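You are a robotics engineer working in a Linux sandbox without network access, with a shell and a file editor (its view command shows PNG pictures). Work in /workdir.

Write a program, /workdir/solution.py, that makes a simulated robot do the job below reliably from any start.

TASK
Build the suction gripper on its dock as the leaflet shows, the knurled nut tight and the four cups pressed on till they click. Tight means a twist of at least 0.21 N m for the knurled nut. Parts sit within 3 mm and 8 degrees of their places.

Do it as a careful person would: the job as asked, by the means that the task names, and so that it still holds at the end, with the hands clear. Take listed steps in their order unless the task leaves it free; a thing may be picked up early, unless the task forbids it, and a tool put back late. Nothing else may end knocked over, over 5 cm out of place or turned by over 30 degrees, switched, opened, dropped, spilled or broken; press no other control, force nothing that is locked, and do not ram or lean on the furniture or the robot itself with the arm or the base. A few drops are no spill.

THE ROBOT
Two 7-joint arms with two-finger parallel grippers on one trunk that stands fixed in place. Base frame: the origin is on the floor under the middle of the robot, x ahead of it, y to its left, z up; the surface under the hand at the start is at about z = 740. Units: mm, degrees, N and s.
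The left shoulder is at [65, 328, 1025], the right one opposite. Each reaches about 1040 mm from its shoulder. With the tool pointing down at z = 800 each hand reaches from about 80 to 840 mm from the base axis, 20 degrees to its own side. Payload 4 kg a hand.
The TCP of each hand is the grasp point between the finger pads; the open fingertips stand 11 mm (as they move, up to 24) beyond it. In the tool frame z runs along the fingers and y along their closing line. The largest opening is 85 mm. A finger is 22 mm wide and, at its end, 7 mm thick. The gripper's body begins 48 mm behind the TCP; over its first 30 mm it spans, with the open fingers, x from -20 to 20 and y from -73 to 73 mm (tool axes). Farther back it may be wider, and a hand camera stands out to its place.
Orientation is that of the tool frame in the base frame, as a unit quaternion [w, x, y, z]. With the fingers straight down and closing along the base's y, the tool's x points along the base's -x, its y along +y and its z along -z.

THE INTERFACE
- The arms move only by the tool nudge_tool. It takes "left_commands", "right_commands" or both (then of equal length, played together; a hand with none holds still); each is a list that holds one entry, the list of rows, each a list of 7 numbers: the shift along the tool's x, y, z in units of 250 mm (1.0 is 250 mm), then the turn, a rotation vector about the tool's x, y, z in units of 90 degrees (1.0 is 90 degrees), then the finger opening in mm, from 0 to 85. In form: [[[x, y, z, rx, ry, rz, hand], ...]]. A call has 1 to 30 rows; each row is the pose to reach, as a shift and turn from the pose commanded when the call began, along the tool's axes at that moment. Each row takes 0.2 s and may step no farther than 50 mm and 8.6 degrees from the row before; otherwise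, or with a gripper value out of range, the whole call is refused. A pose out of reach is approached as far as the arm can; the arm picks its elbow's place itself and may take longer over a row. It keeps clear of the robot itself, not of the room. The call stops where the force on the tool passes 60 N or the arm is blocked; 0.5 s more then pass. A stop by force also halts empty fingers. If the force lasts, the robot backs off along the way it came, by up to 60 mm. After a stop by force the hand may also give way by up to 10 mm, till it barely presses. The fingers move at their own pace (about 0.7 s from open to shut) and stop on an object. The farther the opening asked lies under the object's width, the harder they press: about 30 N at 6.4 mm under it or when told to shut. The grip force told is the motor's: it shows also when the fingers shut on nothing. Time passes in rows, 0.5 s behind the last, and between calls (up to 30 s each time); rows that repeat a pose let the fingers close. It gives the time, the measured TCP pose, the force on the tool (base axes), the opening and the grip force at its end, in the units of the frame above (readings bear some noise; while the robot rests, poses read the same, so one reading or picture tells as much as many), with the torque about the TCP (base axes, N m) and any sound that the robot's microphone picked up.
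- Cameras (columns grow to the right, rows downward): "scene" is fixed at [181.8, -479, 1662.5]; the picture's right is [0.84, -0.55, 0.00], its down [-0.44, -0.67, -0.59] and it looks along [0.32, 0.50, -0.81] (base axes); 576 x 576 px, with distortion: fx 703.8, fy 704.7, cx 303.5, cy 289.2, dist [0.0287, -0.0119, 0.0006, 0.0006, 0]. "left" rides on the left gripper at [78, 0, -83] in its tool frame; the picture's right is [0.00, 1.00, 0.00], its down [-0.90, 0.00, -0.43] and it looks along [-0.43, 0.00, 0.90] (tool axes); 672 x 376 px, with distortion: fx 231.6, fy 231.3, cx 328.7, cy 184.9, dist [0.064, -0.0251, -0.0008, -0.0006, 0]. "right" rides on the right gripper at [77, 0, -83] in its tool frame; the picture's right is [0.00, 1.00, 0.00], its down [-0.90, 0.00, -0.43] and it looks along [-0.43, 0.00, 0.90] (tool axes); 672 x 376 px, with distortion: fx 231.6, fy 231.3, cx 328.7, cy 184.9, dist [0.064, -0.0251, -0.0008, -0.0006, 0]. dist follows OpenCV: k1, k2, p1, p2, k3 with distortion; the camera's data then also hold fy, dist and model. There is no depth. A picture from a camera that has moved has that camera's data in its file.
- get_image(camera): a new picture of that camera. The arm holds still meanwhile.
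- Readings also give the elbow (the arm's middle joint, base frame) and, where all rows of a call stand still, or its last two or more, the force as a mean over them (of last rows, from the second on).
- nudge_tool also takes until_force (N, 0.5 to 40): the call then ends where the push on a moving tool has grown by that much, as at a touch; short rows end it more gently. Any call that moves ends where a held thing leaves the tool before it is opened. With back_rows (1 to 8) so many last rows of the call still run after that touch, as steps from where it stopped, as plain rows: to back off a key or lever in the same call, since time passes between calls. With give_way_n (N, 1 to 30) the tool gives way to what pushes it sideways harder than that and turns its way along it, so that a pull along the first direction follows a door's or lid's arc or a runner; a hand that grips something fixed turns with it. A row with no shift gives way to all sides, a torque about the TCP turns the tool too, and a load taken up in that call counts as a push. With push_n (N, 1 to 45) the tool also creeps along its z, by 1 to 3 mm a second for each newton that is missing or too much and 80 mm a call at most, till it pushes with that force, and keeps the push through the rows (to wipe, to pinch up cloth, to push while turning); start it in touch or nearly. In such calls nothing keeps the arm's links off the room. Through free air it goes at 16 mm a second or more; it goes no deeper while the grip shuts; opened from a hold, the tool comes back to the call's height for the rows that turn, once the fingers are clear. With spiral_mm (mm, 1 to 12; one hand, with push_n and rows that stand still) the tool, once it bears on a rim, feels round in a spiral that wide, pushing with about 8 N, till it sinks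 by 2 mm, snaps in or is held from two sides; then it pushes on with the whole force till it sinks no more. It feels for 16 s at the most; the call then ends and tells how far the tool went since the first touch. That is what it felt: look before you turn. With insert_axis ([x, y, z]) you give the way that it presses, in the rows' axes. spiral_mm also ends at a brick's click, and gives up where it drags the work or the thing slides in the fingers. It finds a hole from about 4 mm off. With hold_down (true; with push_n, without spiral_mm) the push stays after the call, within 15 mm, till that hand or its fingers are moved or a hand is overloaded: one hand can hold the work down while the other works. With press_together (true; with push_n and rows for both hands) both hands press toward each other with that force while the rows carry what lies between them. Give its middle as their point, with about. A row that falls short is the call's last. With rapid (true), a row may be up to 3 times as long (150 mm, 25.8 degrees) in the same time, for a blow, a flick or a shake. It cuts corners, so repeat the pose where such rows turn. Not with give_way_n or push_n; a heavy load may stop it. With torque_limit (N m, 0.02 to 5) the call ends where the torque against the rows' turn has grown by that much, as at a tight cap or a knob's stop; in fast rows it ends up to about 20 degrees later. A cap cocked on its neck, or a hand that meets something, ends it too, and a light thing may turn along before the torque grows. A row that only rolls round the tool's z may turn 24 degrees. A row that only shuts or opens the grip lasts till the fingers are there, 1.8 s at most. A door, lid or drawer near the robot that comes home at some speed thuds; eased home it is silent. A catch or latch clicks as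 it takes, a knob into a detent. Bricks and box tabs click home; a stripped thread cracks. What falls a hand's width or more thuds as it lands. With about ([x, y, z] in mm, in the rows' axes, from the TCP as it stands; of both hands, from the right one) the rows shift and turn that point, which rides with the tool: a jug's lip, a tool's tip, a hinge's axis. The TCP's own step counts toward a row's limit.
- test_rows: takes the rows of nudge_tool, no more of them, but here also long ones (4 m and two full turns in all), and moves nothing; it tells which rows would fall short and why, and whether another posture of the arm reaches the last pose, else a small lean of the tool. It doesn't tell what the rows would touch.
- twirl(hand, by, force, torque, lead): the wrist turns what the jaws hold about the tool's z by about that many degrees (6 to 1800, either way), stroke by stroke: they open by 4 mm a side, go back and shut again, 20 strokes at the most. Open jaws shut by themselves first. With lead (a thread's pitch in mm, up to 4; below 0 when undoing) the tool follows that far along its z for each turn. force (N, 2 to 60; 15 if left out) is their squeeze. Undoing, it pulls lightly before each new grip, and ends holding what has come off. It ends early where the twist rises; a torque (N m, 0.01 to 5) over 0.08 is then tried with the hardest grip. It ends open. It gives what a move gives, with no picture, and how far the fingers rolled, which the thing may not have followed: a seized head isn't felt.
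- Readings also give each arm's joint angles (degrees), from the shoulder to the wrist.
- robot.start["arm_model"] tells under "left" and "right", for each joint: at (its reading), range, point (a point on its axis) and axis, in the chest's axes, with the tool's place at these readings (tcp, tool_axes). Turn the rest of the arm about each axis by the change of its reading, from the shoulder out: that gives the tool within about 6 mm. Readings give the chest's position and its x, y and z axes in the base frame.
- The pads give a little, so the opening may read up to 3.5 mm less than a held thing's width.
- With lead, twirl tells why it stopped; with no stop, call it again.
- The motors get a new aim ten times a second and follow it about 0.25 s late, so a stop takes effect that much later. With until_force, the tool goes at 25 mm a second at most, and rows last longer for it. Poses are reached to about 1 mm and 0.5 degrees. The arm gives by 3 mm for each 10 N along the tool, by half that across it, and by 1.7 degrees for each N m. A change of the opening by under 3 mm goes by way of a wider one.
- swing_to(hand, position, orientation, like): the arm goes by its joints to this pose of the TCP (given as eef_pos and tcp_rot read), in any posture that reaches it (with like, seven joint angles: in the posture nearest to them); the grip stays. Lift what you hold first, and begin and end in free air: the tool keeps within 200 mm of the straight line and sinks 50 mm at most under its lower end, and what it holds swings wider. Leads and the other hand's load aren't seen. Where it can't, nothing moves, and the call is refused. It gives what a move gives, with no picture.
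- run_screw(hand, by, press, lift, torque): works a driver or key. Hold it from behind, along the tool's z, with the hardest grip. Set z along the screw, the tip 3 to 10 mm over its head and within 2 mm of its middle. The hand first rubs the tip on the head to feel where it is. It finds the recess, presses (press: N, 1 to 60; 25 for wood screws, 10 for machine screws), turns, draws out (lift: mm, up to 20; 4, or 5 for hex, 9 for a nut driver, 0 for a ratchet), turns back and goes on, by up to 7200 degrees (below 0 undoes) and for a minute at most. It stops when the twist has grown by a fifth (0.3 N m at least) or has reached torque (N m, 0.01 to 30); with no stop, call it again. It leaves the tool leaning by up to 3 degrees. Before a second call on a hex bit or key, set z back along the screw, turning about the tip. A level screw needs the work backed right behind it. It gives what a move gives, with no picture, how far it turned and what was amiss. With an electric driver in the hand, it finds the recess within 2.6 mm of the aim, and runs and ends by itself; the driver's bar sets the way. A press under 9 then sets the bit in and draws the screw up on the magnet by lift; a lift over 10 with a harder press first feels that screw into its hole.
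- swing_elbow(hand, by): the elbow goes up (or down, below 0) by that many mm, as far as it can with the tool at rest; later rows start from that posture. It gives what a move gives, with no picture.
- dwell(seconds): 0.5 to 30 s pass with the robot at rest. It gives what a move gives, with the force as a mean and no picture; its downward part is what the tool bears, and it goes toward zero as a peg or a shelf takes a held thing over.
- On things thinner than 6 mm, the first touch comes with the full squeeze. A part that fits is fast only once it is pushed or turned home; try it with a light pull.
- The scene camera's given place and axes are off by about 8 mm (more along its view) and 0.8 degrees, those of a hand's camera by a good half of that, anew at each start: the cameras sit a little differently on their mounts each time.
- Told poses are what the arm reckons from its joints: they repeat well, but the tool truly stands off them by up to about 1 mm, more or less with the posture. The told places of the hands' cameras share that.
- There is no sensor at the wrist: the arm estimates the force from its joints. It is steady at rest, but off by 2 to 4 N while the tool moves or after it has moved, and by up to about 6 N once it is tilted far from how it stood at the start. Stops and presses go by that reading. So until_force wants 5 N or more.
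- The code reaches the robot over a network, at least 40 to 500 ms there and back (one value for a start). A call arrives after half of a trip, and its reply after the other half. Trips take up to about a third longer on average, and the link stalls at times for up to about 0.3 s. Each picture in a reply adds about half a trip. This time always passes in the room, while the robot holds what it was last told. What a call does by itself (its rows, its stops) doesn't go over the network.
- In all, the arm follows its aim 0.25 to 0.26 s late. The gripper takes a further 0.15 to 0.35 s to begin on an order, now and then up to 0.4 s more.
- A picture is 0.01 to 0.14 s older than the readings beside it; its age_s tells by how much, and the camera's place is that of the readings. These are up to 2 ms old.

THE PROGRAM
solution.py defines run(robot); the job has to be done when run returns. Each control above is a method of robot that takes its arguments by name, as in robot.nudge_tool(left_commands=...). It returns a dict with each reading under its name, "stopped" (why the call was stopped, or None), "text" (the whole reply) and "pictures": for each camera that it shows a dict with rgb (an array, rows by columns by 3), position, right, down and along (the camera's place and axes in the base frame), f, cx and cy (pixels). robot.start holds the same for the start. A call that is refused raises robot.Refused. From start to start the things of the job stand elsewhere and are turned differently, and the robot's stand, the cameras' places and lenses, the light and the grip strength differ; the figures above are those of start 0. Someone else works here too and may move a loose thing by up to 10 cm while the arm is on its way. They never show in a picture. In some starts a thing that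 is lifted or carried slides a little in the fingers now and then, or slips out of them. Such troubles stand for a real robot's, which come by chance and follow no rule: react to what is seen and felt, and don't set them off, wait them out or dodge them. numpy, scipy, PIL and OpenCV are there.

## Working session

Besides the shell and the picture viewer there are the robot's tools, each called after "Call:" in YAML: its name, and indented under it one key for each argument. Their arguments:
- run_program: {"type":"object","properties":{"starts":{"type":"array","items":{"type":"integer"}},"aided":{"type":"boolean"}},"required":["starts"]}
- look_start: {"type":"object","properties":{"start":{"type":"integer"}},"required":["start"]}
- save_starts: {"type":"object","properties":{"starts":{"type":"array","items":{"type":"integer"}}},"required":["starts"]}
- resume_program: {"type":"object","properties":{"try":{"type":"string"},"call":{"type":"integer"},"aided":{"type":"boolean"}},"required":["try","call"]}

Start 0 reads:
t: 0.0
left_eef_pos: [351.0, 297.9, 1162.1]
left_tcp_rot: [-0.001, -0.002, 1.0, -0.002]
left_force: [0.0, 0.0, 0.0]
left_moment: [0.0, 0.0, 0.0]
left_finger_gap: 85.1
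left_finger_force: 0.1
left_joint angles: [116.8, -35.3, 58.9, 89.3, 31.1, 107.9, 127.2]
left_elbow: [174.9, 539.0, 1372.1]
right_eef_pos: [370.8, -61.7, 1151.6]
right_tcp_rot: [0.0, -0.001, 1.0, 0.0]
right_force: [0.0, 0.0, 0.0]
right_moment: [0.0, 0.0, 0.0]
right_finger_gap: 85.1
right_finger_force: 0.0
right_joint angles: [39.3, 13.5, -1.8, 71.6, 0.4, 94.9, 139.0]
right_elbow: [139.0, -272.0, 1433.9]
chest position: [-0.1, -0.2, 1024.7]
chest axes: [[1.0, 0.0004, 0.0], [-0.0004, 1.0, 0.0], [0.0, 0.0, 1.0]]
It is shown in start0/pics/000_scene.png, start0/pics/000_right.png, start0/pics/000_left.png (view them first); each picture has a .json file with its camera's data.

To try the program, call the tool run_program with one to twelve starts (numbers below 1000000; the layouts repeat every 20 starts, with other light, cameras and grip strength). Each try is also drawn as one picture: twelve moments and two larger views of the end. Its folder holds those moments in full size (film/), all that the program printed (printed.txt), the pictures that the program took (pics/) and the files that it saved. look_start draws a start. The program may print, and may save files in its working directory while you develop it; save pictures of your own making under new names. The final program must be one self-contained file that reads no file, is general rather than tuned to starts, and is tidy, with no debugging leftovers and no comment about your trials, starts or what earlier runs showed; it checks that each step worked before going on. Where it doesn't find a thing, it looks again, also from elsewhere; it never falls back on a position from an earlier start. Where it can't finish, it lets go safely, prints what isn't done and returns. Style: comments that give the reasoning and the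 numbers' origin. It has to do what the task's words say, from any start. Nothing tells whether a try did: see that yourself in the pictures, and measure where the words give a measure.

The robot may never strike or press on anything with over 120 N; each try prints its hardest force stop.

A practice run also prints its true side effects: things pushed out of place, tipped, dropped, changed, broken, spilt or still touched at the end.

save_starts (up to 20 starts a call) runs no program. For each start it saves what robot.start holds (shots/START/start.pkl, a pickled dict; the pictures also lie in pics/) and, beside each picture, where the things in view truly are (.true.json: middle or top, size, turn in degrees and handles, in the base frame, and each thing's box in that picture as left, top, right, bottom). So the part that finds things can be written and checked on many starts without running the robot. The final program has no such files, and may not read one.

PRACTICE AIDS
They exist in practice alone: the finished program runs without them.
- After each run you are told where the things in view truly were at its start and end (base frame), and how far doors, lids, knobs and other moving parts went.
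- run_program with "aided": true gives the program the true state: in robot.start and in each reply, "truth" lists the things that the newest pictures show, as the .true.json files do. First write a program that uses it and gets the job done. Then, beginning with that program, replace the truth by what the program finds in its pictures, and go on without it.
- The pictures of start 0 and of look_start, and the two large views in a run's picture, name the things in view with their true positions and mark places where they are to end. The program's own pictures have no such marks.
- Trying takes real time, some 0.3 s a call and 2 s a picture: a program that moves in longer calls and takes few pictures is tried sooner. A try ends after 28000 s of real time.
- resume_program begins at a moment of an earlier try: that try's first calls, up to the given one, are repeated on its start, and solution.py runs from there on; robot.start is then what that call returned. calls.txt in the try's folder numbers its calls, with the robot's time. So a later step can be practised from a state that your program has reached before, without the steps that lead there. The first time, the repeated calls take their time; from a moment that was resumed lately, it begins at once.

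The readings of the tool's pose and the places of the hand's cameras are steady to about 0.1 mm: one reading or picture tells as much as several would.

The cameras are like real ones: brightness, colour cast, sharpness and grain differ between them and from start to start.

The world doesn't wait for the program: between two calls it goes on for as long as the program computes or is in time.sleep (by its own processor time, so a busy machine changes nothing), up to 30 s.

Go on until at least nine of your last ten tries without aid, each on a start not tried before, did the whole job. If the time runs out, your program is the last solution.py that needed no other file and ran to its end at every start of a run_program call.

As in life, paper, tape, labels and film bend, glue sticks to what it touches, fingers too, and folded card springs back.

View /workdir/start0/pics/000_scene.png

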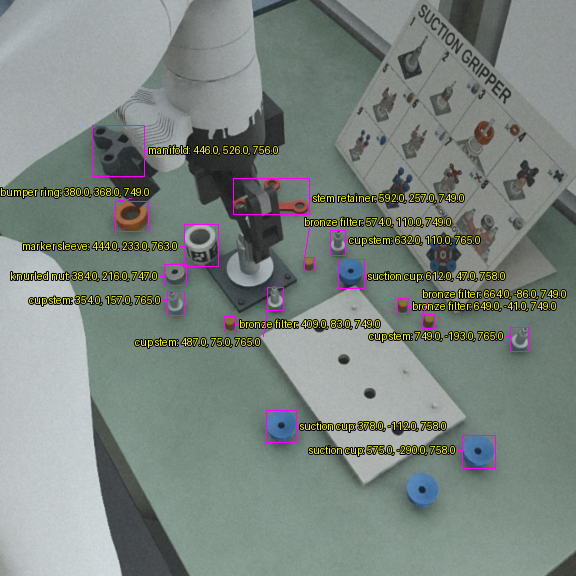

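View /workdir/start0/pics/000_right.png

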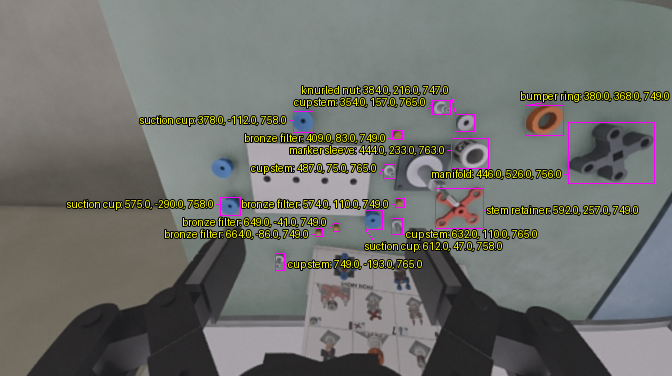

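View /workdir/start0/pics/000_left.png

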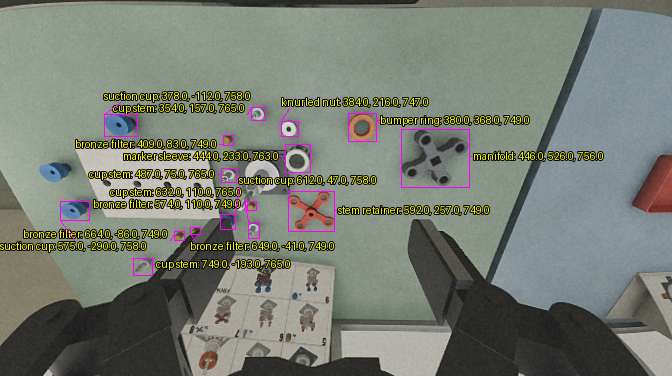

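```bash
cd /workdir; find . -type f | head -50; for f in start0/pics/*.json; do echo $f; cat $f; echo; done; nproc; free -g; python3 -c "import cv2,scipy,numpy;print(cv2.__version__,scipy.__version__,numpy.__version__)"; pip list 2>/dev/null
```

```text
./start0/pics/000_scene.png
./start0/pics/000_left.json
./start0/pics/000_left.png
./start0/pics/000_scene.json
./start0/pics/000_right.png
./start0/pics/000_right.json
start0/pics/000_left.json
{"position": [272.4, 298.3, 1244.3], "right": [-0.0021, 1.0, -0.0033], "down": [0.9034, 0.0033, 0.4286], "along": [0.4287, -0.002, -0.9034], "f": 231.6, "cx": 328.7, "cy": 184.9, "fy": 231.3, "dist": [0.064, -0.0251, -0.0008, -0.0006, 0], "model": "radial", "age_s": 0.037}
start0/pics/000_right.json
{"position": [293.8, -60.7, 1234.0], "right": [0.0001, 1.0, -0.0011], "down": [0.903, 0.0003, 0.4295], "along": [0.4295, -0.001, -0.903], "f": 231.6, "cx": 328.7, "cy": 184.9, "fy": 231.3, "dist": [0.064, -0.0251, -0.0008, -0.0006, 0], "model": "radial", "age_s": 0.023}
start0/pics/000_scene.json
{"position": [181.8, -479.0, 1662.5], "right": [0.8365, -0.548, 0.0], "down": [-0.4414, -0.6737, -0.5927], "along": [0.3248, 0.4958, -0.8054], "f": 703.8, "cx": 303.5, "cy": 289.2, "fy": 704.7, "dist": [0.0287, -0.0119, 0.0006, 0.0006, 0], "model": "radial", "age_s": 0.122}
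2
               total        used        free      shared  buff/cache   available
Mem:               3           0           3           0           0           3
Swap:              0           0           0
4.12.0 1.16.1 2.3.5
```

Call:
save_starts:
  starts: [0,1,2,3,4,5,6,7,8,9,10,11,12,13,14,15,16,17,18,19]

```text
shots/0: start.pkl, pics/000_scene.true.json, pics/000_right.true.json, pics/000_left.true.json
shots/1: start.pkl, pics/000_scene.true.json, pics/000_right.true.json, pics/000_left.true.json
shots/2: start.pkl, pics/000_scene.true.json, pics/000_right.true.json, pics/000_left.true.json
shots/3: start.pkl, pics/000_scene.true.json, pics/000_right.true.json, pics/000_left.true.json
shots/4: start.pkl, pics/000_scene.true.json, pics/000_right.true.json, pics/000_left.true.json
shots/5: start.pkl, pics/000_scene.true.json, pics/000_right.true.json, pics/000_left.true.json
shots/6: start.pkl, pics/000_scene.true.json, pics/000_right.true.json, pics/000_left.true.json
shots/7: start.pkl, pics/000_scene.true.json, pics/000_right.true.json, pics/000_left.true.json
shots/8: start.pkl, pics/000_scene.true.json, pics/000_right.true.json, pics/000_left.true.json
shots/9: start.pkl, pics/000_scene.true.json, pics/000_right.true.json, pics/000_left.true.json
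shots/10: start.pkl, pics/000_scene.true.json, pics/000_right.true.json, pics/000_left.true.json
shots/11: start.pkl, pics/000_scene.true.json, pics/000_right.true.json, pics/000_left.true.json
shots/12: start.pkl, pics/000_scene.true.json, pics/000_right.true.json, pics/000_left.true.json
shots/13: start.pkl, pics/000_scene.true.json, pics/000_right.true.json, pics/000_left.true.json
shots/14: start.pkl, pics/000_scene.true.json, pics/000_right.true.json, pics/000_left.true.json
shots/15: start.pkl, pics/000_scene.true.json, pics/000_right.true.json, pics/000_left.true.json
shots/16: start.pkl, pics/000_scene.true.json, pics/000_right.true.json, pics/000_left.true.json
shots/17: start.pkl, pics/000_scene.true.json, pics/000_right.true.json, pics/000_left.true.json
shots/18: start.pkl, pics/000_scene.true.json, pics/000_right.true.json, pics/000_left.true.json
shots/19: start.pkl, pics/000_scene.true.json, pics/000_right.true.json, pics/000_left.true.json
```

```bash
cd /workdir; ls shots/0 shots/0/pics; cat shots/0/pics/000_scene.true.json; echo; python3 -c "
import pickle
d=pickle.load(open('shots/0/start.pkl','rb'))
for k,v in d.items():
    if k=='pictures':
        for c,p in v.items(): print(c,{a:(b if a!='rgb' else b.shape) for a,b in p.items()})
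    else: print(k,':',v)
"
```

```text
shots/0:
pics
start.pkl

shots/0/pics:
000_left.json
000_left.png
000_left.true.json
000_right.json
000_right.png
000_right.true.json
000_scene.json
000_scene.png
000_scene.true.json
{"time_s": 0.0, "things": [{"name": "marker sleeve", "centre": [444.0, 233.0, 763.0], "size": [50.0, 50.0, 46.0], "yaw": 104.0, "tilt": 0, "foot_top_z": [740.0, 786.0], "box": [184, 224, 218, 266]}, {"name": "bumper ring", "centre": [380.0, 368.0, 749.0], "size": [54.0, 54.0, 19.0], "yaw": 128.0, "tilt": 0, "foot_top_z": [740.0, 759.0], "box": [115, 201, 148, 231]}, {"name": "manifold", "centre": [446.0, 526.0, 756.0], "size": [135.0, 135.0, 32.0], "yaw": -58.0, "tilt": 0, "foot_top_z": [740.0, 772.0], "box": [92, 125, 144, 176]}, {"name": "stem retainer", "centre": [592.0, 257.0, 749.0], "size": [133.0, 133.0, 18.0], "yaw": -36.0, "tilt": 0, "foot_top_z": [740.0, 758.0], "box": [233, 178, 309, 214]}, {"name": "bronze filter", "centre": [574.0, 110.0, 749.0], "size": [16.0, 16.0, 18.0], "yaw": 14.0, "tilt": 0, "foot_top_z": [740.0, 758.0], "box": [304, 257, 314, 271]}, {"name": "cup stem", "centre": [354.0, 157.0, 765.0], "size": [24.0, 24.0, 50.0], "yaw": 39.0, "tilt": 0, "foot_top_z": [740.0, 790.0], "box": [167, 291, 184, 315]}, {"name": "bronze filter", "centre": [409.0, 83.0, 749.0], "size": [16.0, 16.0, 18.0], "yaw": -122.0, "tilt": 0, "foot_top_z": [740.0, 758.0], "box": [224, 316, 235, 331]}, {"name": "cup stem", "centre": [749.0, -193.0, 765.0], "size": [24.0, 24.0, 50.0], "yaw": -125.0, "tilt": 0, "foot_top_z": [740.0, 790.0], "box": [510, 327, 528, 351]}, {"name": "bronze filter", "centre": [649.0, -41.0, 749.0], "size": [16.0, 16.0, 18.0], "yaw": -30.0, "tilt": 0, "foot_top_z": [740.0, 758.0], "box": [397, 298, 408, 313]}, {"name": "cup stem",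 "centre": [632.0, 110.0, 765.0], "size": [24.0, 24.0, 50.0], "yaw": -88.0, "tilt": 0, "foot_top_z": [740.0, 790.0], "box": [330, 230, 345, 255]}, {"name": "bronze filter", "centre": [664.0, -86.0, 749.0], "size": [16.0, 16.0, 18.0], "yaw": 41.0, "tilt": 0, "foot_top_z": [740.0, 758.0], "box": [422, 314, 434, 328]}, {"name": "cup stem", "centre": [487.0, 75.0, 765.0], "size": [24.0, 24.0, 50.0], "yaw": 48.0, "tilt": 0, "foot_top_z": [740.0, 790.0], "box": [267, 287, 283, 310]}, {"name": "knurled nut", "centre": [384.0, 216.0, 747.0], "size": [31.0, 31.0, 15.0], "yaw": -97.0, "tilt": 0, "foot_top_z": [740.0, 755.0], "box": [164, 264, 186, 285]}, {"name": "suction cup", "centre": [612.0, 47.0, 758.0], "size": [41.0, 41.0, 36.0], "yaw": 142.0, "tilt": 0, "foot_top_z": [740.0, 775.0], "box": [338, 259, 364, 288]}, {"name": "suction cup", "centre": [378.0, -112.0, 758.0], "size": [41.0, 41.0, 36.0], "yaw": 147.0, "tilt": 0, "foot_top_z": [740.0, 775.0], "box": [266, 410, 296, 442]}, {"name": "suction cup", "centre": [575.0, -290.0, 758.0], "size": [41.0, 41.0, 36.0], "yaw": -114.0, "tilt": 0, "foot_top_z": [740.0, 775.0], "box": [462, 435, 495, 468]}]}
stopped : None
text : t: 0.0
left_eef_pos: [351.0, 297.9, 1162.1]
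left_tcp_rot: [-0.001, -0.002, 1.0, -0.002]
left_force: [0.0, 0.0, 0.0]
left_moment: [0.0, 0.0, 0.0]
left_finger_gap: 85.1
left_finger_force: 0.1
left_joint angles: [116.8, -35.3, 58.9, 89.3, 31.1, 107.9, 127.2]
left_elbow: [174.9, 539.0, 1372.1]
right_eef_pos: [370.8, -61.7, 1151.6]
right_tcp_rot: [0.0, -0.001, 1.0, 0.0]
right_force: [0.0, 0.0, 0.0]
right_moment: [0.0, 0.0, 0.0]
right_finger_gap: 85.1
right_finger_force: 0.0
right_joint angles: [39.3, 13.5, -1.8, 71.6, 0.4, 94.9, 139.0]
right_elbow: [139.0, -272.0, 1433.9]
chest position: [-0.1, -0.2, 1024.7]
chest axes: [[1.0, 0.0004, 0.0], [-0.0004, 1.0, 0.0], [0.0, 0.0, 1.0]]
t : 0.0
left_eef_pos : [351.0, 297.9, 1162.1]
left_tcp_rot : [-0.001, -0.002, 1.0, -0.002]
left_force : [0.0, 0.0, 0.0]
left_moment : [0.0, 0.0, 0.0]
left_finger_gap : 85.1
left_finger_force : 0.1
left_joint angles : [116.8, -35.3, 58.9, 89.3, 31.1, 107.9, 127.2]
left_elbow : [174.9, 539.0, 1372.1]
right_eef_pos : [370.8, -61.7, 1151.6]
right_tcp_rot : [0.0, -0.001, 1.0, 0.0]
right_force : [0.0, 0.0, 0.0]
right_moment : [0.0, 0.0, 0.0]
right_finger_gap : 85.1
right_finger_force : 0.0
right_joint angles : [39.3, 13.5, -1.8, 71.6, 0.4, 94.9, 139.0]
right_elbow : [139.0, -272.0, 1433.9]
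chest position : [-0.1, -0.2, 1024.7]
chest axes : [[1.0, 0.0004, 0.0], [-0.0004, 1.0, 0.0], [0.0, 0.0, 1.0]]
scene {'position': array([ 181.8, -479. , 1662.5]), 'right': array([ 0.8365, -0.548 ,  0.    ]), 'down': array([-0.4414, -0.6737, -0.5927]), 'along': array([ 0.3248,  0.4958, -0.8054]), 'f': 703.8, 'cx': 303.5, 'cy': 289.2, 'fy': 704.7, 'dist': array([ 0.0287, -0.0119,  0.0006,  0.0006,  0.    ]), 'model': 'radial', 'age_s': 0.122, 'rgb': (576, 576, 3)}
right {'position': array([ 293.8,  -60.7, 1234. ]), 'right': array([ 1.0e-04,  1.0e+00, -1.1e-03]), 'down': array([9.030e-01, 3.000e-04, 4.295e-01]), 'along': array([ 0.4295, -0.001 , -0.903 ]), 'f': 231.6, 'cx': 328.7, 'cy': 184.9, 'fy': 231.3, 'dist': array([ 0.064 , -0.0251, -0.0008, -0.0006,  0.    ]), 'model': 'radial', 'age_s': 0.023, 'rgb': (376, 672, 3)}
left {'position': array([ 272.4,  298.3, 1244.3]), 'right': array([-0.0021,  1.    , -0.0033]), 'down': array([0.9034, 0.0033, 0.4286]), 'along': array([ 0.4287, -0.002 , -0.9034]), 'f': 231.6, 'cx': 328.7, 'cy': 184.9, 'fy': 231.3, 'dist': array([ 0.064 , -0.0251, -0.0008, -0.0006,  0.    ]), 'model': 'radial', 'age_s': 0.037, 'rgb': (376, 672, 3)}
arm_model : {'left': {'at': [116.79, -35.26, 58.9, 89.28, 31.15, 107.87, 127.17], 'range': [[-175.0, 175.0], [-126.0, 126.0], [-175.0, 175.0], [2.0, 145.0], [-175.0, 175.0], [-117.0, 117.0], [-175.0, 175.0]], 'point': [[60.0, 330.0, -128.4], [64.8, 327.6, 0.0], [125.2, 433.1, 171.8], [175.0, 539.0, 346.7], [290.4, 379.0, 414.2], [351.5, 298.8, 446.8], [351.1, 298.2, 279.4]], 'axis': [[0.0, 0.0, -1.0], [0.8927, -0.4507, 0.0], [0.2602, 0.5153, 0.8166], [0.7763, 0.3913, -0.4943], [0.5775, -0.7559, 0.3084], [0.7952, 0.6064, -0.0026], [-0.0011, -0.003, -1.0]], 'slides': [False, False, False, False, False, False, False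], 'tcp': [351.0, 297.8, 137.4], 'tool_axes': [[-1.0, -0.0028, 0.0011], [-0.0028, 1.0, -0.003], [-0.0011, -0.003, -1.0]]}, 'right': {'at': [39.27, 13.46, -1.8, 71.61, 0.42, 94.94, 139.04], 'range': [[-175.0, 175.0], [-126.0, 126.0], [-175.0, 175.0], [2.0, 145.0], [-175.0, 175.0], [-117.0, 117.0], [-175.0, 175.0]], 'point': [[60.0, -330.0, -128.4], [63.4, -334.2, 0.0], [105.3, -308.1, 204.6], [139.1, -272.3, 409.3], [291.6, -131.3, 427.2], [371.2, -61.9, 436.3], [371.0, -61.8, 268.9]], 'axis': [[0.0, 0.0, 1.0], [-0.633, 0.7742, 0.0], [-0.1802, -0.1473, -0.9725], [-0.6564, 0.7544, 0.0073], [-0.752, -0.6535, -0.086], [-0.6559, 0.7548, 0.0], [0.0001, 0.0001, 1.0]], 'slides': [False, False, False, False, False, False, False], 'tcp': [371.0, -61.8, 126.8], 'tool_axes': [[-1.0, -0.0006, 0.0001], [-0.0006, 1.0, -0.0001], [-0.0001, -0.0001, -1.0]]}}
```

```bash
cd /workdir; mkdir -p tmp; cat > tmp/a.py <<'E'
import pickle,cv2,numpy as np,json
ims=[]
for s in range(20):
    d=pickle.load(open(f'shots/{s}/start.pkl','rb'))
    im=cv2.resize(d['pictures']['scene']['rgb'],(384,384),interpolation=cv2.INTER_AREA).copy()
    cv2.putText(im,str(s),(5,25),0,0.9,(255,255,0),2)
    ims.append(im)
M=np.vstack([np.hstack(ims[i*5:i*5+5]) for i in range(4)])
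cv2.imwrite('tmp/m.png',M[:,:,::-1])
d=pickle.load(open(f'shots/0/start.pkl','rb'))
im=d['pictures']['scene']['rgb'][0:300,320:576]
cv2.imwrite('tmp/l.png',cv2.resize(im,None,fx=4,fy=4,interpolation=cv2.INTER_CUBIC)[:,:,::-1])
E
python3 tmp/a.py
```

```text
(no output)
```

View /workdir/tmp/m.png

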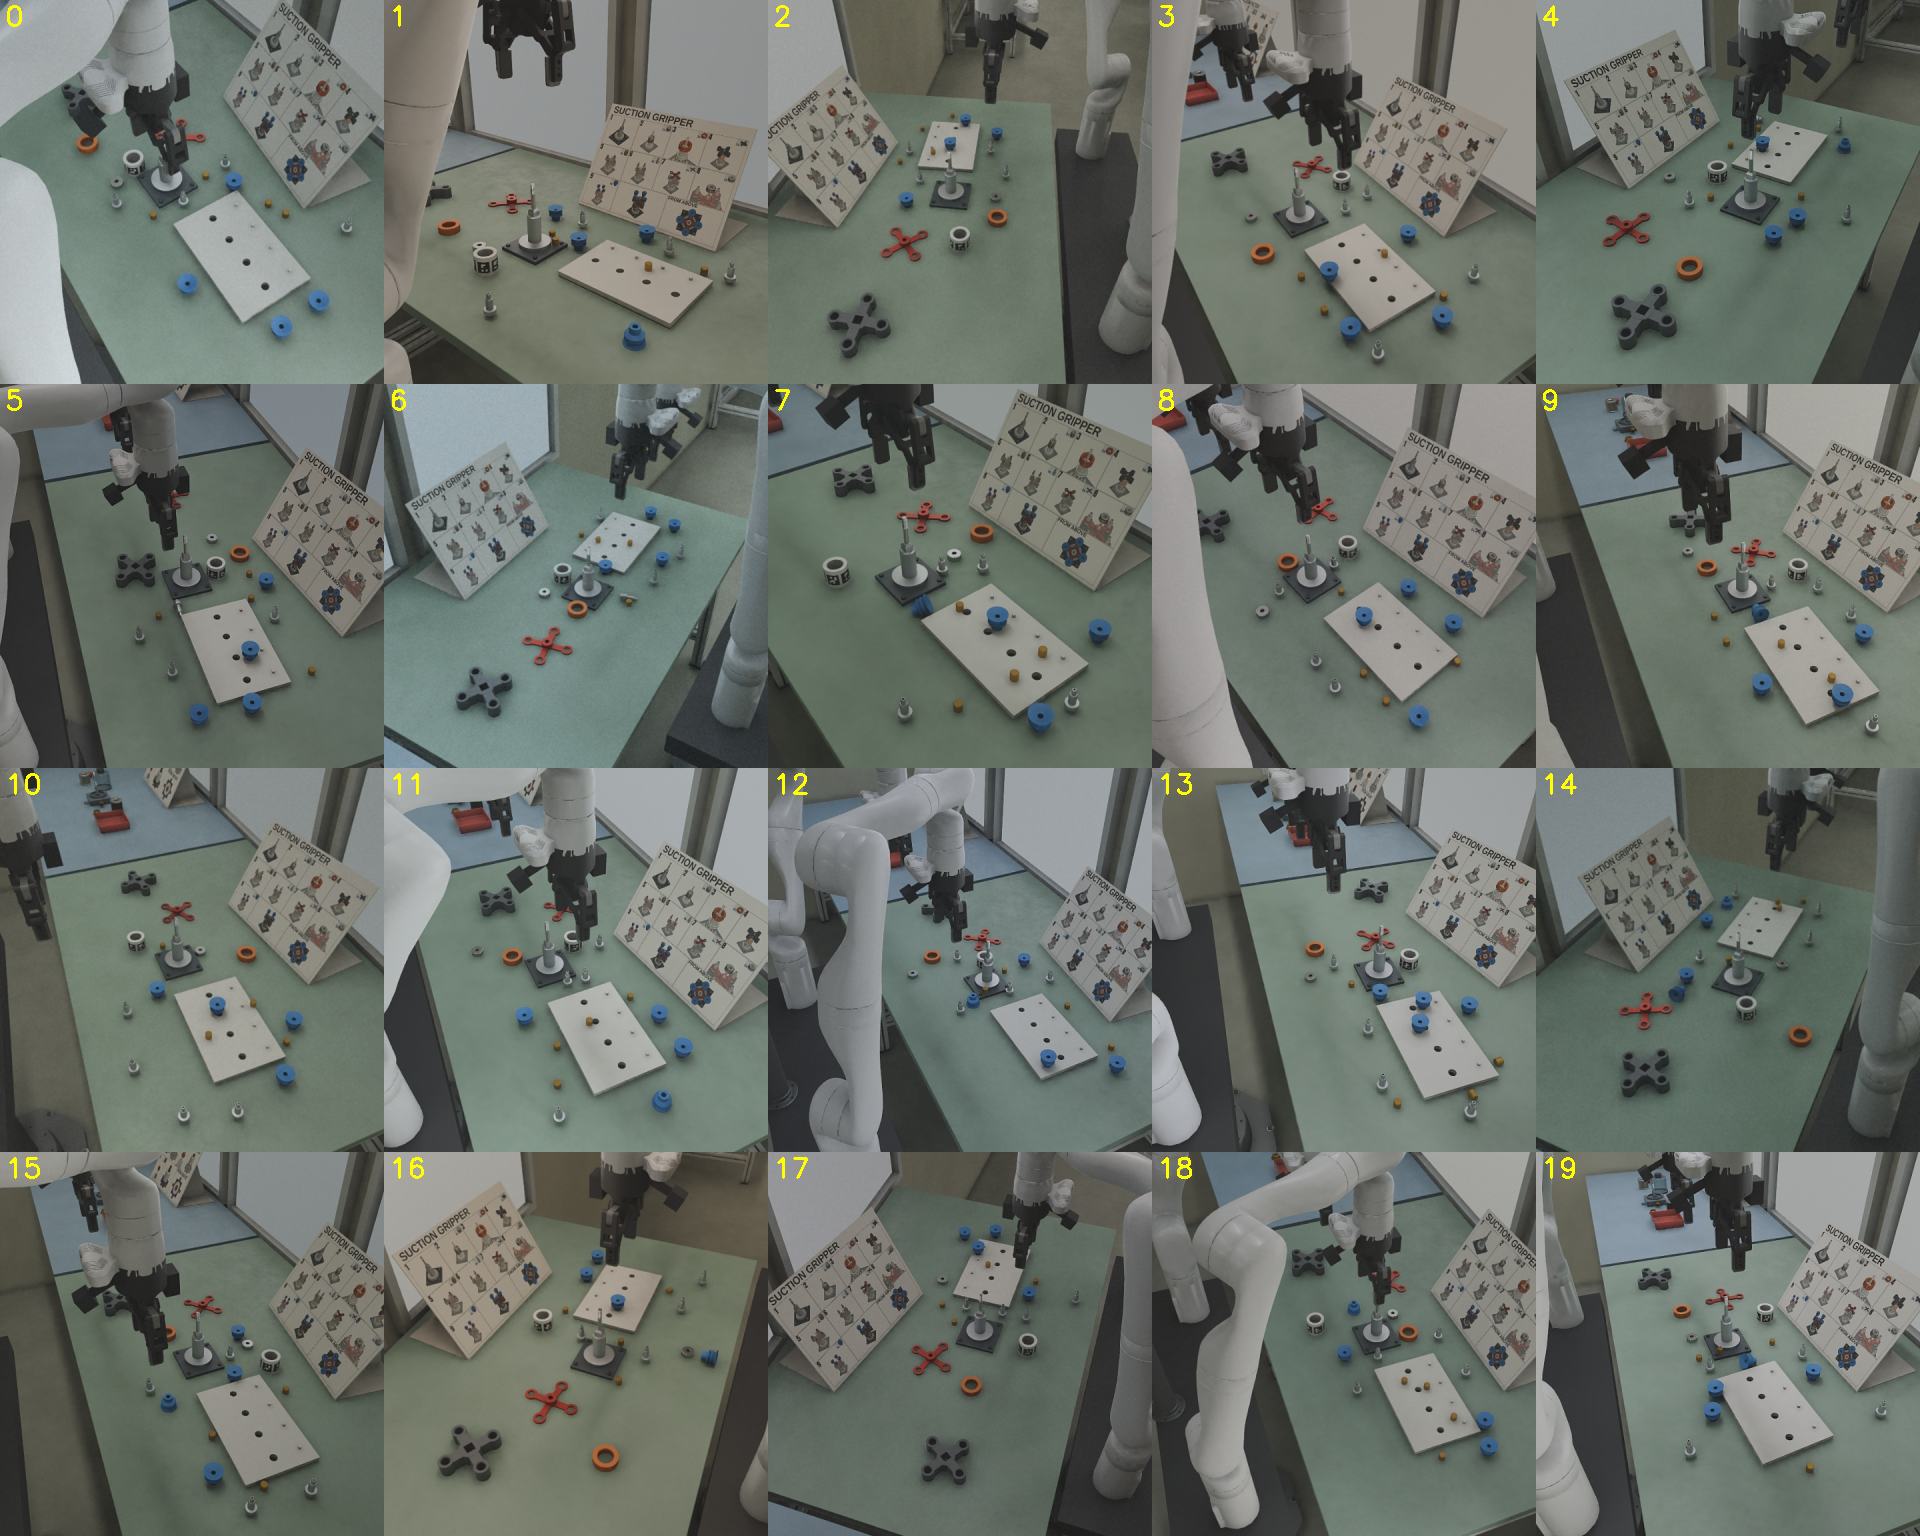

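View /workdir/tmp/l.png

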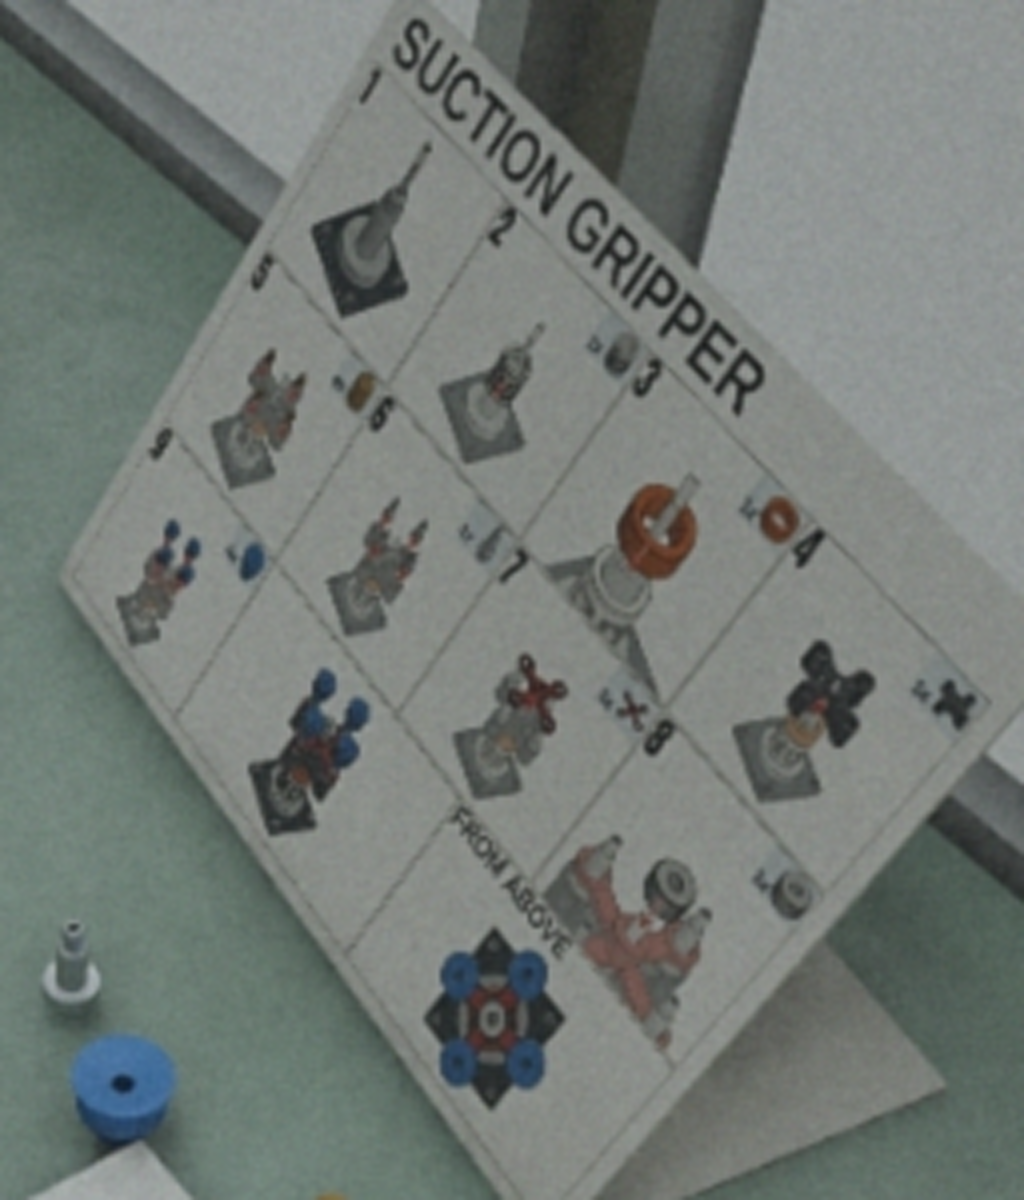

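```bash
cd /workdir; cat > tmp/b.py <<'E'
import pickle,json,numpy as np
allk=set()
for s in range(20):
    T={}
    for c in ('scene','left','right'):
        for t in json.load(open(f'shots/{s}/pics/000_{c}.true.json'))['things']:
            T[(t['name'],tuple(t['centre']))]=t; allk|=set(t)
    d=pickle.load(open(f'shots/{s}/start.pkl','rb'))
    print('==',s,len(T),d['left_eef_pos'],d['right_eef_pos'],d['chest position'])
    ab={'marker sleeve':'SL','bumper ring':'RG','manifold':'MF','stem retainer':'RT','bronze filter':'f','cup stem':'s','knurled nut':'N','suction cup':'c'}
    o=[]
    for k in sorted(T):
        t=T[k]; n=ab.get(t['name'],t['name'])
        o.append(f"{n}({t['centre'][0]:.0f},{t['centre'][1]:.0f},{t['foot_top_z'][0]:.0f}"+(f",T{t['tilt']}" if t['tilt'] else '')+')')
    print(' '.join(o))
print(allk)
E
python3 tmp/b.py
```

```text
== 0 16 [351.0, 297.9, 1162.1] [370.8, -61.7, 1151.6] [-0.1, -0.2, 1024.7]
f(409,83,740) f(574,110,740) f(649,-41,740) f(664,-86,740) RG(380,368,740) s(354,157,740) s(487,75,740) s(632,110,740) s(749,-193,740) N(384,216,740) MF(446,526,740) SL(444,233,740) RT(592,257,740) c(378,-112,740) c(575,-290,740) c(612,47,740)
== 1 16 [443.5, 122.3, 1092.3] [363.7, -281.0, 1194.2] [-0.1, 0.1, 1024.8]
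f(618,-87,750) f(653,-44,740) f(658,-317,754) f(738,-407,740) RG(513,180,740) s(356,-163,740) s(739,-70,740) s(743,-461,740) s(758,-310,740) N(499,44,740) MF(599,400,740) SL(452,-37,740) RT(726,181,740) c(649,-132,740) c(730,15,740) c(782,-234,740)
== 2 16 [370.8, 62.7, 1150.4] [372.0, -270.1, 1175.3] [0.0, 0.0, 1024.9]
f(555,-490,740) f(577,-231,754) f(649,-385,740) f(677,-183,740) RG(344,34,740) s(333,-152,740) s(390,-277,740) s(590,-96,740) s(658,-239,740) N(355,-50,740) MF(610,390,740) SL(433,136,740) RT(575,150,740) c(377,-367,740) c(495,-420,754) c(605,8,740)
== 3 16 [414.4, 200.2, 1086.8] [421.0, -183.7, 1114.4] [0.1, -0.1, 1024.7]
f(386,-198,740) f(390,-89,740) f(581,-145,754) f(617,-307,740) RG(347,26,740) s(417,-342,740) s(599,54,740) s(686,76,740) s(710,-304,740) N(377,172,740) MF(425,460,740) SL(655,161,740) RT(637,307,740) c(400,-275,740) c(567,-353,740) c(670,-123,740)
== 4 16 [416.0, 196.0, 1107.7] [412.4, -204.3, 1118.4] [0.0, -0.0, 1024.6]
f(439,-85,740) f(634,28,740) f(687,-333,740) f(713,-206,740) RG(545,252,740) s(313,-55,740) s(469,-443,740) s(665,76,740) s(722,-380,728,T103) N(774,9,740) MF(551,395,740) SL(663,-53,740) RT(745,215,740) c(409,10,740) c(431,90,740) c(617,-219,754)
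== 5 16 [429.4, 164.1, 1109.8] [428.7, -165.8, 1115.3] [0.2, 0.1, 1024.9]
f(432,-51,740) f(675,-70,740) f(705,17,740) f(718,-326,740) RG(710,100,740) s(370,-106,740) s(416,-231,740) s(486,-44,734,T93) s(704,-151,740) N(658,190,740) MF(416,124,740) SL(621,51,740) RT(601,437,740) c(552,-371,740) c(597,-248,754) c(730,-37,740)
== 6 16 [389.3, 244.6, 1184.2] [453.9, -75.7, 1106.4] [-0.1, 0.1, 1024.8]
f(415,136,740) f(527,-97,754) f(620,-62,754) f(689,-76,740) RG(524,232,740) s(372,-132,740) s(392,19,740) s(425,117,731,T103) s(679,-187,740) N(638,220,740) MF(567,577,740) SL(627,139,740) RT(527,377,740) c(444,-256,740) c(537,46,740) c(542,-286,740)
== 7 16 [394.3, 237.4, 1122.9] [445.5, -112.8, 1111.6] [0.1, -0.0, 1024.9]
f(426,-268,740) f(533,-285,754) f(560,-94,754) f(608,-276,754) RG(758,84,740) s(349,-228,740) s(575,-380,740) s(605,28,740) s(678,-19,740) N(658,58,740) MF(632,476,740) SL(418,147,740) RT(694,234,740) c(503,-42,724,T65) c(509,-373,740) c(725,-304,740)
== 8 16 [396.5, 231.5, 1100.8] [363.2, -98.3, 1173.8] [0.1, -0.1, 1024.8]
f(410,-319,740) f(415,-240,740) f(519,-32,740) f(595,-351,740) RG(470,133,740) s(345,-229,740) s(351,-153,740) s(397,63,740) s(558,48,740) N(332,40,740) MF(372,388,740) SL(620,66,740) RT(660,255,740) c(500,-141,754) c(649,-138,740) c(656,-281,740)
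== 9 16 [410.7, 206.1, 1163.6] [346.3, -147.2, 1164.5] [0.1, 0.0, 1024.7]
f(431,-38,740) f(437,48,740) f(535,-105,754) f(584,-228,754) RG(491,226,740) s(594,-346,740) s(615,87,740) s(719,26,740) s(736,-92,740) N(468,318,740) MF(528,456,740) SL(703,101,740) RT(643,246,740) c(538,11,728,T83) c(569,-279,754) c(720,-158,740)
== 10 16 [343.2, 152.8, 1167.9] [348.0, -142.7, 1164.1] [-0.1, 0.1, 1024.7]
f(615,178,740) f(616,-179,754) f(758,-130,754) f(783,-254,740) RG(829,52,740) s(432,-192,740) s(457,-31,740) s(498,-335,740) s(602,-368,740) N(710,116,740) MF(637,521,740) SL(545,207,740) RT(712,327,740) c(547,3,740) c(665,-116,754) c(823,-215,740)
== 11 16 [445.1, 115.2, 1096.7] [446.0, -311.2, 1113.6] [0.1, -0.0, 1024.8]
f(374,-386,740) f(409,-297,740) f(501,-273,754) f(634,-235,740) RG(406,29,740) s(350,-455,740) s(508,-124,740) s(555,-133,740) s(648,-27,740) N(324,94,740) MF(439,295,740) SL(579,4,740) RT(624,187,740) c(555,-509,740,T180) c(659,-427,740) c(662,-323,740)
== 12 16 [377.1, 263.5, 1168.9] [371.6, -55.3, 1140.3] [-0.1, -0.2, 1024.7]
f(560,110,750) f(665,179,740) f(750,-45,740) f(763,-228,740) RG(484,342,740) s(459,70,740) s(554,298,740) s(628,82,740) s(768,77,740) N(394,287,740) MF(617,594,740) SL(622,234,740) RT(683,370,740) c(572,-210,754) c(726,-291,740) c(740,185,740)
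== 13 16 [430.2, 161.2, 1093.3] [401.9, -223.2, 1166.4] [-0.1, 0.0, 1024.7]
f(479,-432,740) f(501,-72,740) f(634,-461,737,T90) f(733,-405,739,T90) RG(446,102,740) s(464,-386,740) s(476,11,740) s(487,-239,740) s(606,-496,740) N(404,-11,740) MF(719,363,740) SL(681,-42,740) RT(637,103,740) c(556,-139,740) c(641,-210,754) c(749,-249,740)
== 14 16 [356.4, 121.6, 1184.3] [443.6, -314.2, 1085.1] [-0.1, -0.1, 1024.8]
f(451,-391,740) f(501,-300,754) f(520,-333,754) f(540,-3,750) RG(265,180,740) s(363,-184,740) s(385,-338,740) s(619,21,740) s(666,-328,740) N(399,-56,740) MF(543,430,740) SL(415,162,740) RT(655,251,740) c(603,172,729,T83) c(612,110,740) c(670,-268,740,T180)
== 15 16 [438.0, 321.7, 1108.7] [443.4, -122.6, 1086.6] [0.1, -0.1, 1024.7]
f(526,197,740) f(571,-99,740) f(618,-253,740) f(797,-41,740) RG(592,285,740) s(482,88,740) s(571,-286,740) s(699,-298,740) s(720,125,740) N(788,153,740) MF(505,489,740) SL(803,53,740) RT(745,381,740) c(511,28,740,T180) c(531,-198,740) c(779,197,740)
== 16 16 [410.8, 206.0, 1148.2] [423.2, -179.3, 1142.6] [-0.0, 0.0, 1024.7]
f(396,-234,737,T90) f(415,156,740) f(455,26,740) f(640,-36,740) RG(370,364,740) s(315,-306,740) s(343,-157,740) s(378,61,740) s(555,50,740) N(287,-2,740) MF(630,459,740) SL(668,44,740) RT(539,269,740) c(234,4,732,T83) c(506,-90,754) c(646,-298,740)
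== 17 16 [370.1, 71.4, 1146.4] [476.0, -400.4, 1112.4] [0.1, 0.1, 1024.8]
f(384,-255,740) f(543,-267,754) f(570,-17,740) f(626,-71,740) RG(453,184,740) s(251,-208,740) s(375,-94,740) s(445,-90,740) s(553,-80,740) N(661,-171,740) MF(445,408,740) SL(345,13,740) RT(589,126,740) c(566,-432,740) c(592,-318,754) c(660,-388,740)
== 18 16 [424.4, 176.8, 1111.3] [433.3, -154.0, 1142.8] [-0.1, -0.0, 1024.7]
f(541,-369,740) f(542,-140,754) f(590,-176,754) f(612,-286,754) RG(626,25,740) s(417,-120,740) s(510,-30,740) s(700,-17,740) s(711,-162,740) N(614,113,740) MF(444,422,740) SL(383,139,740) RT(654,255,740) c(425,2,740) c(514,174,740,T180) c(650,-391,740)
== 19 16 [422.8, 180.9, 1089.1] [423.9, -179.1, 1144.8] [0.2, -0.1, 1024.7]
f(394,12,740) f(455,13,750) f(520,-393,740) f(611,9,740) RG(401,246,740) s(297,-276,740) s(411,-38,740) s(663,-76,740) s(743,-319,740) N(398,106,740) MF(355,469,740) SL(638,129,740) RT(555,280,740) c(371,-196,740) c(516,-54,725,T65) c(653,-155,740)
{'name', 'centre', 'foot_top_z', 'box', 'tilt', 'size', 'yaw'}
```

```bash
cd /workdir; mkdir -p dev; cat > dev/lib0.py <<'E'
import numpy as np, cv2, pickle, time
from scipy.spatial.transform import Rotation as Rot
np.set_printoptions(precision=2,suppress=True,linewidth=200)
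def q2R(q): return Rot.from_quat([q[1],q[2],q[3],q[0]]).as_matrix()
def R2q(R):
    q=Rot.from_matrix(R).as_quat(); return [float(q[3]),float(q[0]),float(q[1]),float(q[2])]
def rot(ax,deg): return Rot.from_rotvec(np.radians(deg)*np.array(ax,float)/np.linalg.norm(ax)).as_matrix()
DOWN=np.diag([-1.,1,-1])
def down(yaw=0,pitch=0): return rot([0,0,1],yaw)@rot([0,1,0],-pitch)@DOWN
CAM=np.array([78.,0,-83]); 
class Arm:
    def __init__(s,robot,side):
        s.robot,s.side=robot,side; s.r=robot.start; s.sync(); s.gap=min(85,s.r[side+'_finger_gap'])
    def get(s,k): return np.array(s.r[s.side+'_'+k])
    def sync(s): s.p=s.get('eef_pos'); s.R=q2R(s.get('tcp_rot'))
    def go(s,p=None,R=None,gap=None,step=45,astep=8,hold=0,**kw):
        p=s.p if p is None else np.array(p,float); R=s.R if R is None else R
        if gap is not None: s.gap=gap
        while True:
            d=s.R.T@(p-s.p); w=Rot.from_matrix(s.R.T@R).as_rotvec(degrees=True)
            n=max(1,int(np.ceil(max(np.linalg.norm(d)/step,np.linalg.norm(w)/astep))))
            m=min(n,30-hold)
            rows=[[*(d*k/n/250),*(w*k/n/90),s.gap] for k in range(1,m+1)]
            rows+= [rows[-1]]*hold
            rows=[[float(x) for x in r] for r in rows]
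            s.r=s.robot.nudge_tool(**{s.side+'_commands':[rows]},**kw)
            s.p=s.p+s.R@d*m/n; s.R=s.R@Rot.from_rotvec(w*m/n,degrees=True).as_matrix()
            if s.r['stopped']:
                print('stopped',s.r['stopped']); s.sync(); return s.r
            if m==n: return s.r
    def err(s): return s.get('eef_pos')-s.p, Rot.from_matrix(q2R(s.get('tcp_rot'))@s.R.T).as_rotvec(degrees=True)
    def pic(s,name=None):
        r=s.robot.get_image(camera=s.side); P=r['pictures'][s.side]
        if name: pickle.dump(r,open(name+'.pkl','wb'))
        return P
    def look(s,target,dist,yaw=0,pitch=0):
        R=down(yaw,pitch); al=R@np.array([-0.4295,0,0.903])
        return s.go(np.array(target)-al*dist-R@CAM,R)
E
cat > dev/e1.py <<'E'
def run(robot):
    L=Arm(robot,'left'); Rr=Arm(robot,'right')
    print(robot.start.get('truth'))
    t=time.time()
    r=Rr.go([400,-350,1100]); print(r['text']); print(r.keys(), r['pictures'].keys(),time.time()-t); print(Rr.err())
    r=robot.get_image(camera='scene'); print(r['text'],r.keys(),time.time()-t)
    for i,(tg,d,yaw,pitch) in enumerate([([500,170,800],330,0,-15),([500,170,830],230,0,20),([500,170,830],230,-60,20),([444,233,770],200,-30,0)]):
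        r=L.look(tg,d,yaw,pitch); print(L.err(),L.get('joint angles'),r['t']); L.pic('p%d'%i)
    L.go([400,300,1100],down())
    for i,(tg,d,yaw,pitch) in enumerate([([850,-20,880],300,0,25),([850,-20,880],230,0,25),([530,-120,750],250,0,-20)]):
        r=Rr.look(tg,d,yaw,pitch); print(Rr.err(),Rr.get('joint angles'),r['t']); Rr.pic('q%d'%i)
E
cat dev/lib0.py dev/e1.py > solution.py
```

```text
(no output)
```

Call:
run_program:
  starts: [0]
  aided: true

```text
start 0: the program ran to its end; ended at 27 s after 17 calls; force stops 0; side effects: none; picture: runs/002_start0/film.png
truly, at the start (base frame, mm): marker sleeve middle [444.0, 233.0, 763.0], turned 104.0 degrees; bumper ring middle [380.0, 368.0, 749.0], turned 128.0 degrees; manifold middle [446.0, 526.0, 756.0], turned -58.0 degrees; stem retainer middle [592.0, 257.0, 749.0], turned -36.0 degrees; bronze filter middle [574.0, 110.0, 749.0], turned 14.0 degrees; cup stem middle [354.0, 157.0, 765.0], turned 39.0 degrees; bronze filter middle [409.0, 83.0, 749.0], turned -122.0 degrees; cup stem middle [749.0, -193.0, 765.0], turned -125.0 degrees; bronze filter middle [649.0, -41.0, 749.0], turned -30.0 degrees; cup stem middle [632.0, 110.0, 765.0], turned -88.0 degrees; bronze filter middle [664.0, -86.0, 749.0], turned 41.0 degrees; cup stem middle [487.0, 75.0, 765.0], turned 48.0 degrees; knurled nut middle [384.0, 216.0, 747.0], turned -97.0 degrees; suction cup middle [612.0, 47.0, 758.0], turned 142.0 degrees; suction cup middle [378.0, -112.0, 758.0], turned 147.0 degrees; suction cup middle [575.0, -290.0, 758.0], turned -114.0 degrees
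truly, at the end (base frame, mm): marker sleeve middle [444.0, 233.0, 763.0], turned 104.0 degrees; bumper ring middle [380.0, 368.0, 749.0], turned 128.0 degrees; manifold middle [446.0, 526.0, 756.0], turned -58.0 degrees; stem retainer middle [592.0, 257.0, 749.0], turned -36.0 degrees; bronze filter middle [574.0, 110.0, 749.0], turned 14.0 degrees; cup stem middle [354.0, 157.0, 765.0], turned 39.0 degrees; bronze filter middle [409.0, 83.0, 749.0], turned -122.0 degrees; bronze filter middle [649.0, -41.0, 749.0], turned -30.0 degrees; cup stem middle [632.0, 110.0, 765.0], turned -88.0 degrees; bronze filter middle [664.0, -86.0, 749.0], turned 41.0 degrees; cup stem middle [487.0, 75.0, 765.0], turned 48.0 degrees; knurled nut middle [384.0, 216.0, 747.0], turned -97.0 degrees; suction cup middle [612.0, 47.0, 758.0], turned 142.0 degrees; suction cup middle [378.0, -112.0, 758.0], turned 147.0 degrees; suction cup middle [575.0, -290.0, 758.0], turned -114.0 degrees; suction cup middle [480.0, -289.0, 758.0], turned 40.0 degrees
[612.0, 47.0, 758.0], 'size': [41.0, 41.0, 36.0], 'yaw': 142.0, 'tilt': 0, 'foot_top_z': [740.0, 775.0]}, {'name': 'suction cup', 'centre': [378.0, -112.0, 758.0], 'size': [41.0, 41.0, 36.0], 'yaw': 147.0, 'tilt': 0, 'foot_top_z': [740.0, 775.0]}, {'name': 'suction cup', 'centre': [575.0, -290.0, 758.0], 'size': [41.0, 41.0, 36.0], 'yaw': -114.0, 'tilt': 0, 'foot_top_z': [740.0, 775.0]}]
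t: 4.4
left_eef_pos: [351.1, 297.8, 1162.1]
left_tcp_rot: [-0.001, -0.002, 1.0, -0.002]
left_force: [0.3, -0.1, 0.1]
left_moment: [-0.14, -0.11, 0.09]
left_finger_gap: 85.1
left_finger_force: 0.0
left_joint angles: [116.8, -35.3, 58.9, 89.3, 31.1, 107.9, 127.2]
left_elbow: [174.9, 539.0, 1372.1]
right_eef_pos: [400.4, -350.5, 1099.7]
right_tcp_rot: [0.0, -0.001, 1.0, 0.001]
right_force: [-0.2, -0.4, -0.2]
right_moment: [-0.05, -0.07, 0.12]
right_finger_gap: 85.1
right_finger_force: 0.1
right_joint angles: [-53.6, 9.0, -58.0, 91.2, 7.6, 84.0, 175.2]
right_elbow: [88.9, -383.9, 1441.1]
right joints allow a turn about the tool's z of: [350.0, 0.0]
chest position: [-0.1, -0.2, 1024.7]
chest axes: [[1.0, 0.0, 0.0], [0.0, 1.0, 0.0], [0.0, 0.0, 1.0]]
dict_keys(['stopped', 'text', 't', 'left_eef_pos', 'left_tcp_rot', 'left_force', 'left_moment', 'left_finger_gap', 'left_finger_force', 'left_joint angles', 'left_elbow', 'right_eef_pos', 'right_tcp_rot', 'right_force', 'right_moment', 'right_finger_gap', 'right_finger_force', 'right_joint angles', 'right_elbow', "right joints allow a turn about the tool's z of", 'chest position', 'chest axes', 'truth', 'pictures']) dict_keys([]) 4.525865077972412
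(array([ 0.4, -0.5, -0.3]), array([0.11, 0.  , 0.  ]))
taken dict_keys(['stopped', 'text', 'taken', 'truth', 'pictures']) 6.060110569000244
(array([0.52, 0.6 , 0.44]), array([ 0.21, -0.18, -0.14])) [163.  -53.2  97.8  68.6  41.1 106.  126.4] 7.4
(array([ 0.28, -0.1 ,  0.24]), array([ 0.13,  0.08, -0.09])) [148.6 -35.8  92.8 121.8  63.3  60.3  92.8] 10.3
(array([ 0.59, -0.25, -0.26]), array([-0.16,  0.01,  0.03])) [129.8 -63.5  74.8 115.2  62.9  71.3 170.6] 13.1
(array([ 0.44, -0.55,  0.  ]), array([0.14, 0.08, 0.2 ])) [143.9 -56.5  94.7 114.1  60.2  73.4 137.8] 15.2
(array([ 0.7 , -1.8 ,  0.49]), array([-0.15,  0.04, -0.39])) [ 17.3  50.7 -39.3  43.9  47.   74.5 134.3] 21.2
(array([ 0.43, -0.9 ,  0.68]), array([-0.15,  0.04, -0.39])) [ 19.4  60.  -37.7  31.   47.7  74.8 140.4] 23.5
(array([ 0.08, -0.  , -0.39]), array([-0.04, -0.08, -0.23])) [  2.2  60.2 -47.9  54.3  28.2  94.9 140.3] 26.6
```

```bash
cd /workdir; ls -R runs/002_start0 | head -60; cat runs/002_start0/calls.txt | cut -c1-150| head -8; cat > dev/mont.py <<'E'
import sys,pickle,cv2,numpy as np
# usage: mont.py out cols scale [crop x0,y0,x1,y1] files...
out=sys.argv[1]; cols=int(sys.argv[2]); sc=float(sys.argv[3]); fs=sys.argv[4:]
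crop=None
if ',' in fs[0]: crop=[int(x) for x in fs[0].split(',')]; fs=fs[1:]
ims=[]
for f in fs:
    if f.endswith('.pkl'):
        d=pickle.load(open(f,'rb')); P=d if 'rgb' in d else list(d['pictures'].values())[0]; im=P['rgb'][:,:,::-1]
    else: im=cv2.imread(f)
    if crop: im=im[crop[1]:crop[3],crop[0]:crop[2]]
    im=cv2.resize(im,None,fx=sc,fy=sc,interpolation=cv2.INTER_CUBIC if sc>=1 else cv2.INTER_AREA)
    im=(255*(im/255.)**0.8).astype(np.uint8)
    cv2.putText(im,f.split('/')[-1][:-4],(3,14),0,0.5,(0,255,255),1)
    ims.append(im)
h=max(i.shape[0] for i in ims); w=max(i.shape[1] for i in ims)
ims=[np.pad(i,((0,h-i.shape[0]),(0,w-i.shape[1]),(0,0))) for i in ims]
while len(ims)%cols: ims.append(np.zeros_like(ims[0]))
cv2.imwrite(out,np.vstack([np.hstack(ims[i:i+cols]) for i in range(0,len(ims),cols)]))
E
R=runs/002_start0; python3 dev/mont.py tmp/m.png 2 1.4 $R/p?.pkl $R/q0.pkl $R/q2.pkl
```

```text
runs/002_start0:
calls.txt
film
film.png
p0.pkl
p1.pkl
p2.pkl
p3.pkl
pics
printed.txt
q0.pkl
q1.pkl
q2.pkl
solution.py

runs/002_start0/film:
00_0s.png
01_5s.png
02_5s.png
03_10s.png
04_10s.png
05_15s.png
06_15s.png
07_21s.png
08_21s.png
09_27s.png
10_27s.png
11_27s.png

runs/002_start0/pics:
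000_left.json
000_left.png
000_right.json
000_right.png
000_scene.json
000_scene.png
002_scene.json
002_scene.png
004_left.json
004_left.png
007_left.json
007_left.png
009_left.json
009_left.png
011_left.json
011_left.png
016_right.json
016_right.png
018_right.json
018_right.png
021_right.json
021_right.png
1 4.4 s nudge_tool
2 4.6 s get_image
3 7.4 s nudge_tool
4 7.7 s get_image
5 10.3 s nudge_tool
6 10.6 s get_image
7 13.1 s nudge_tool
8 13.3 s get_image
```

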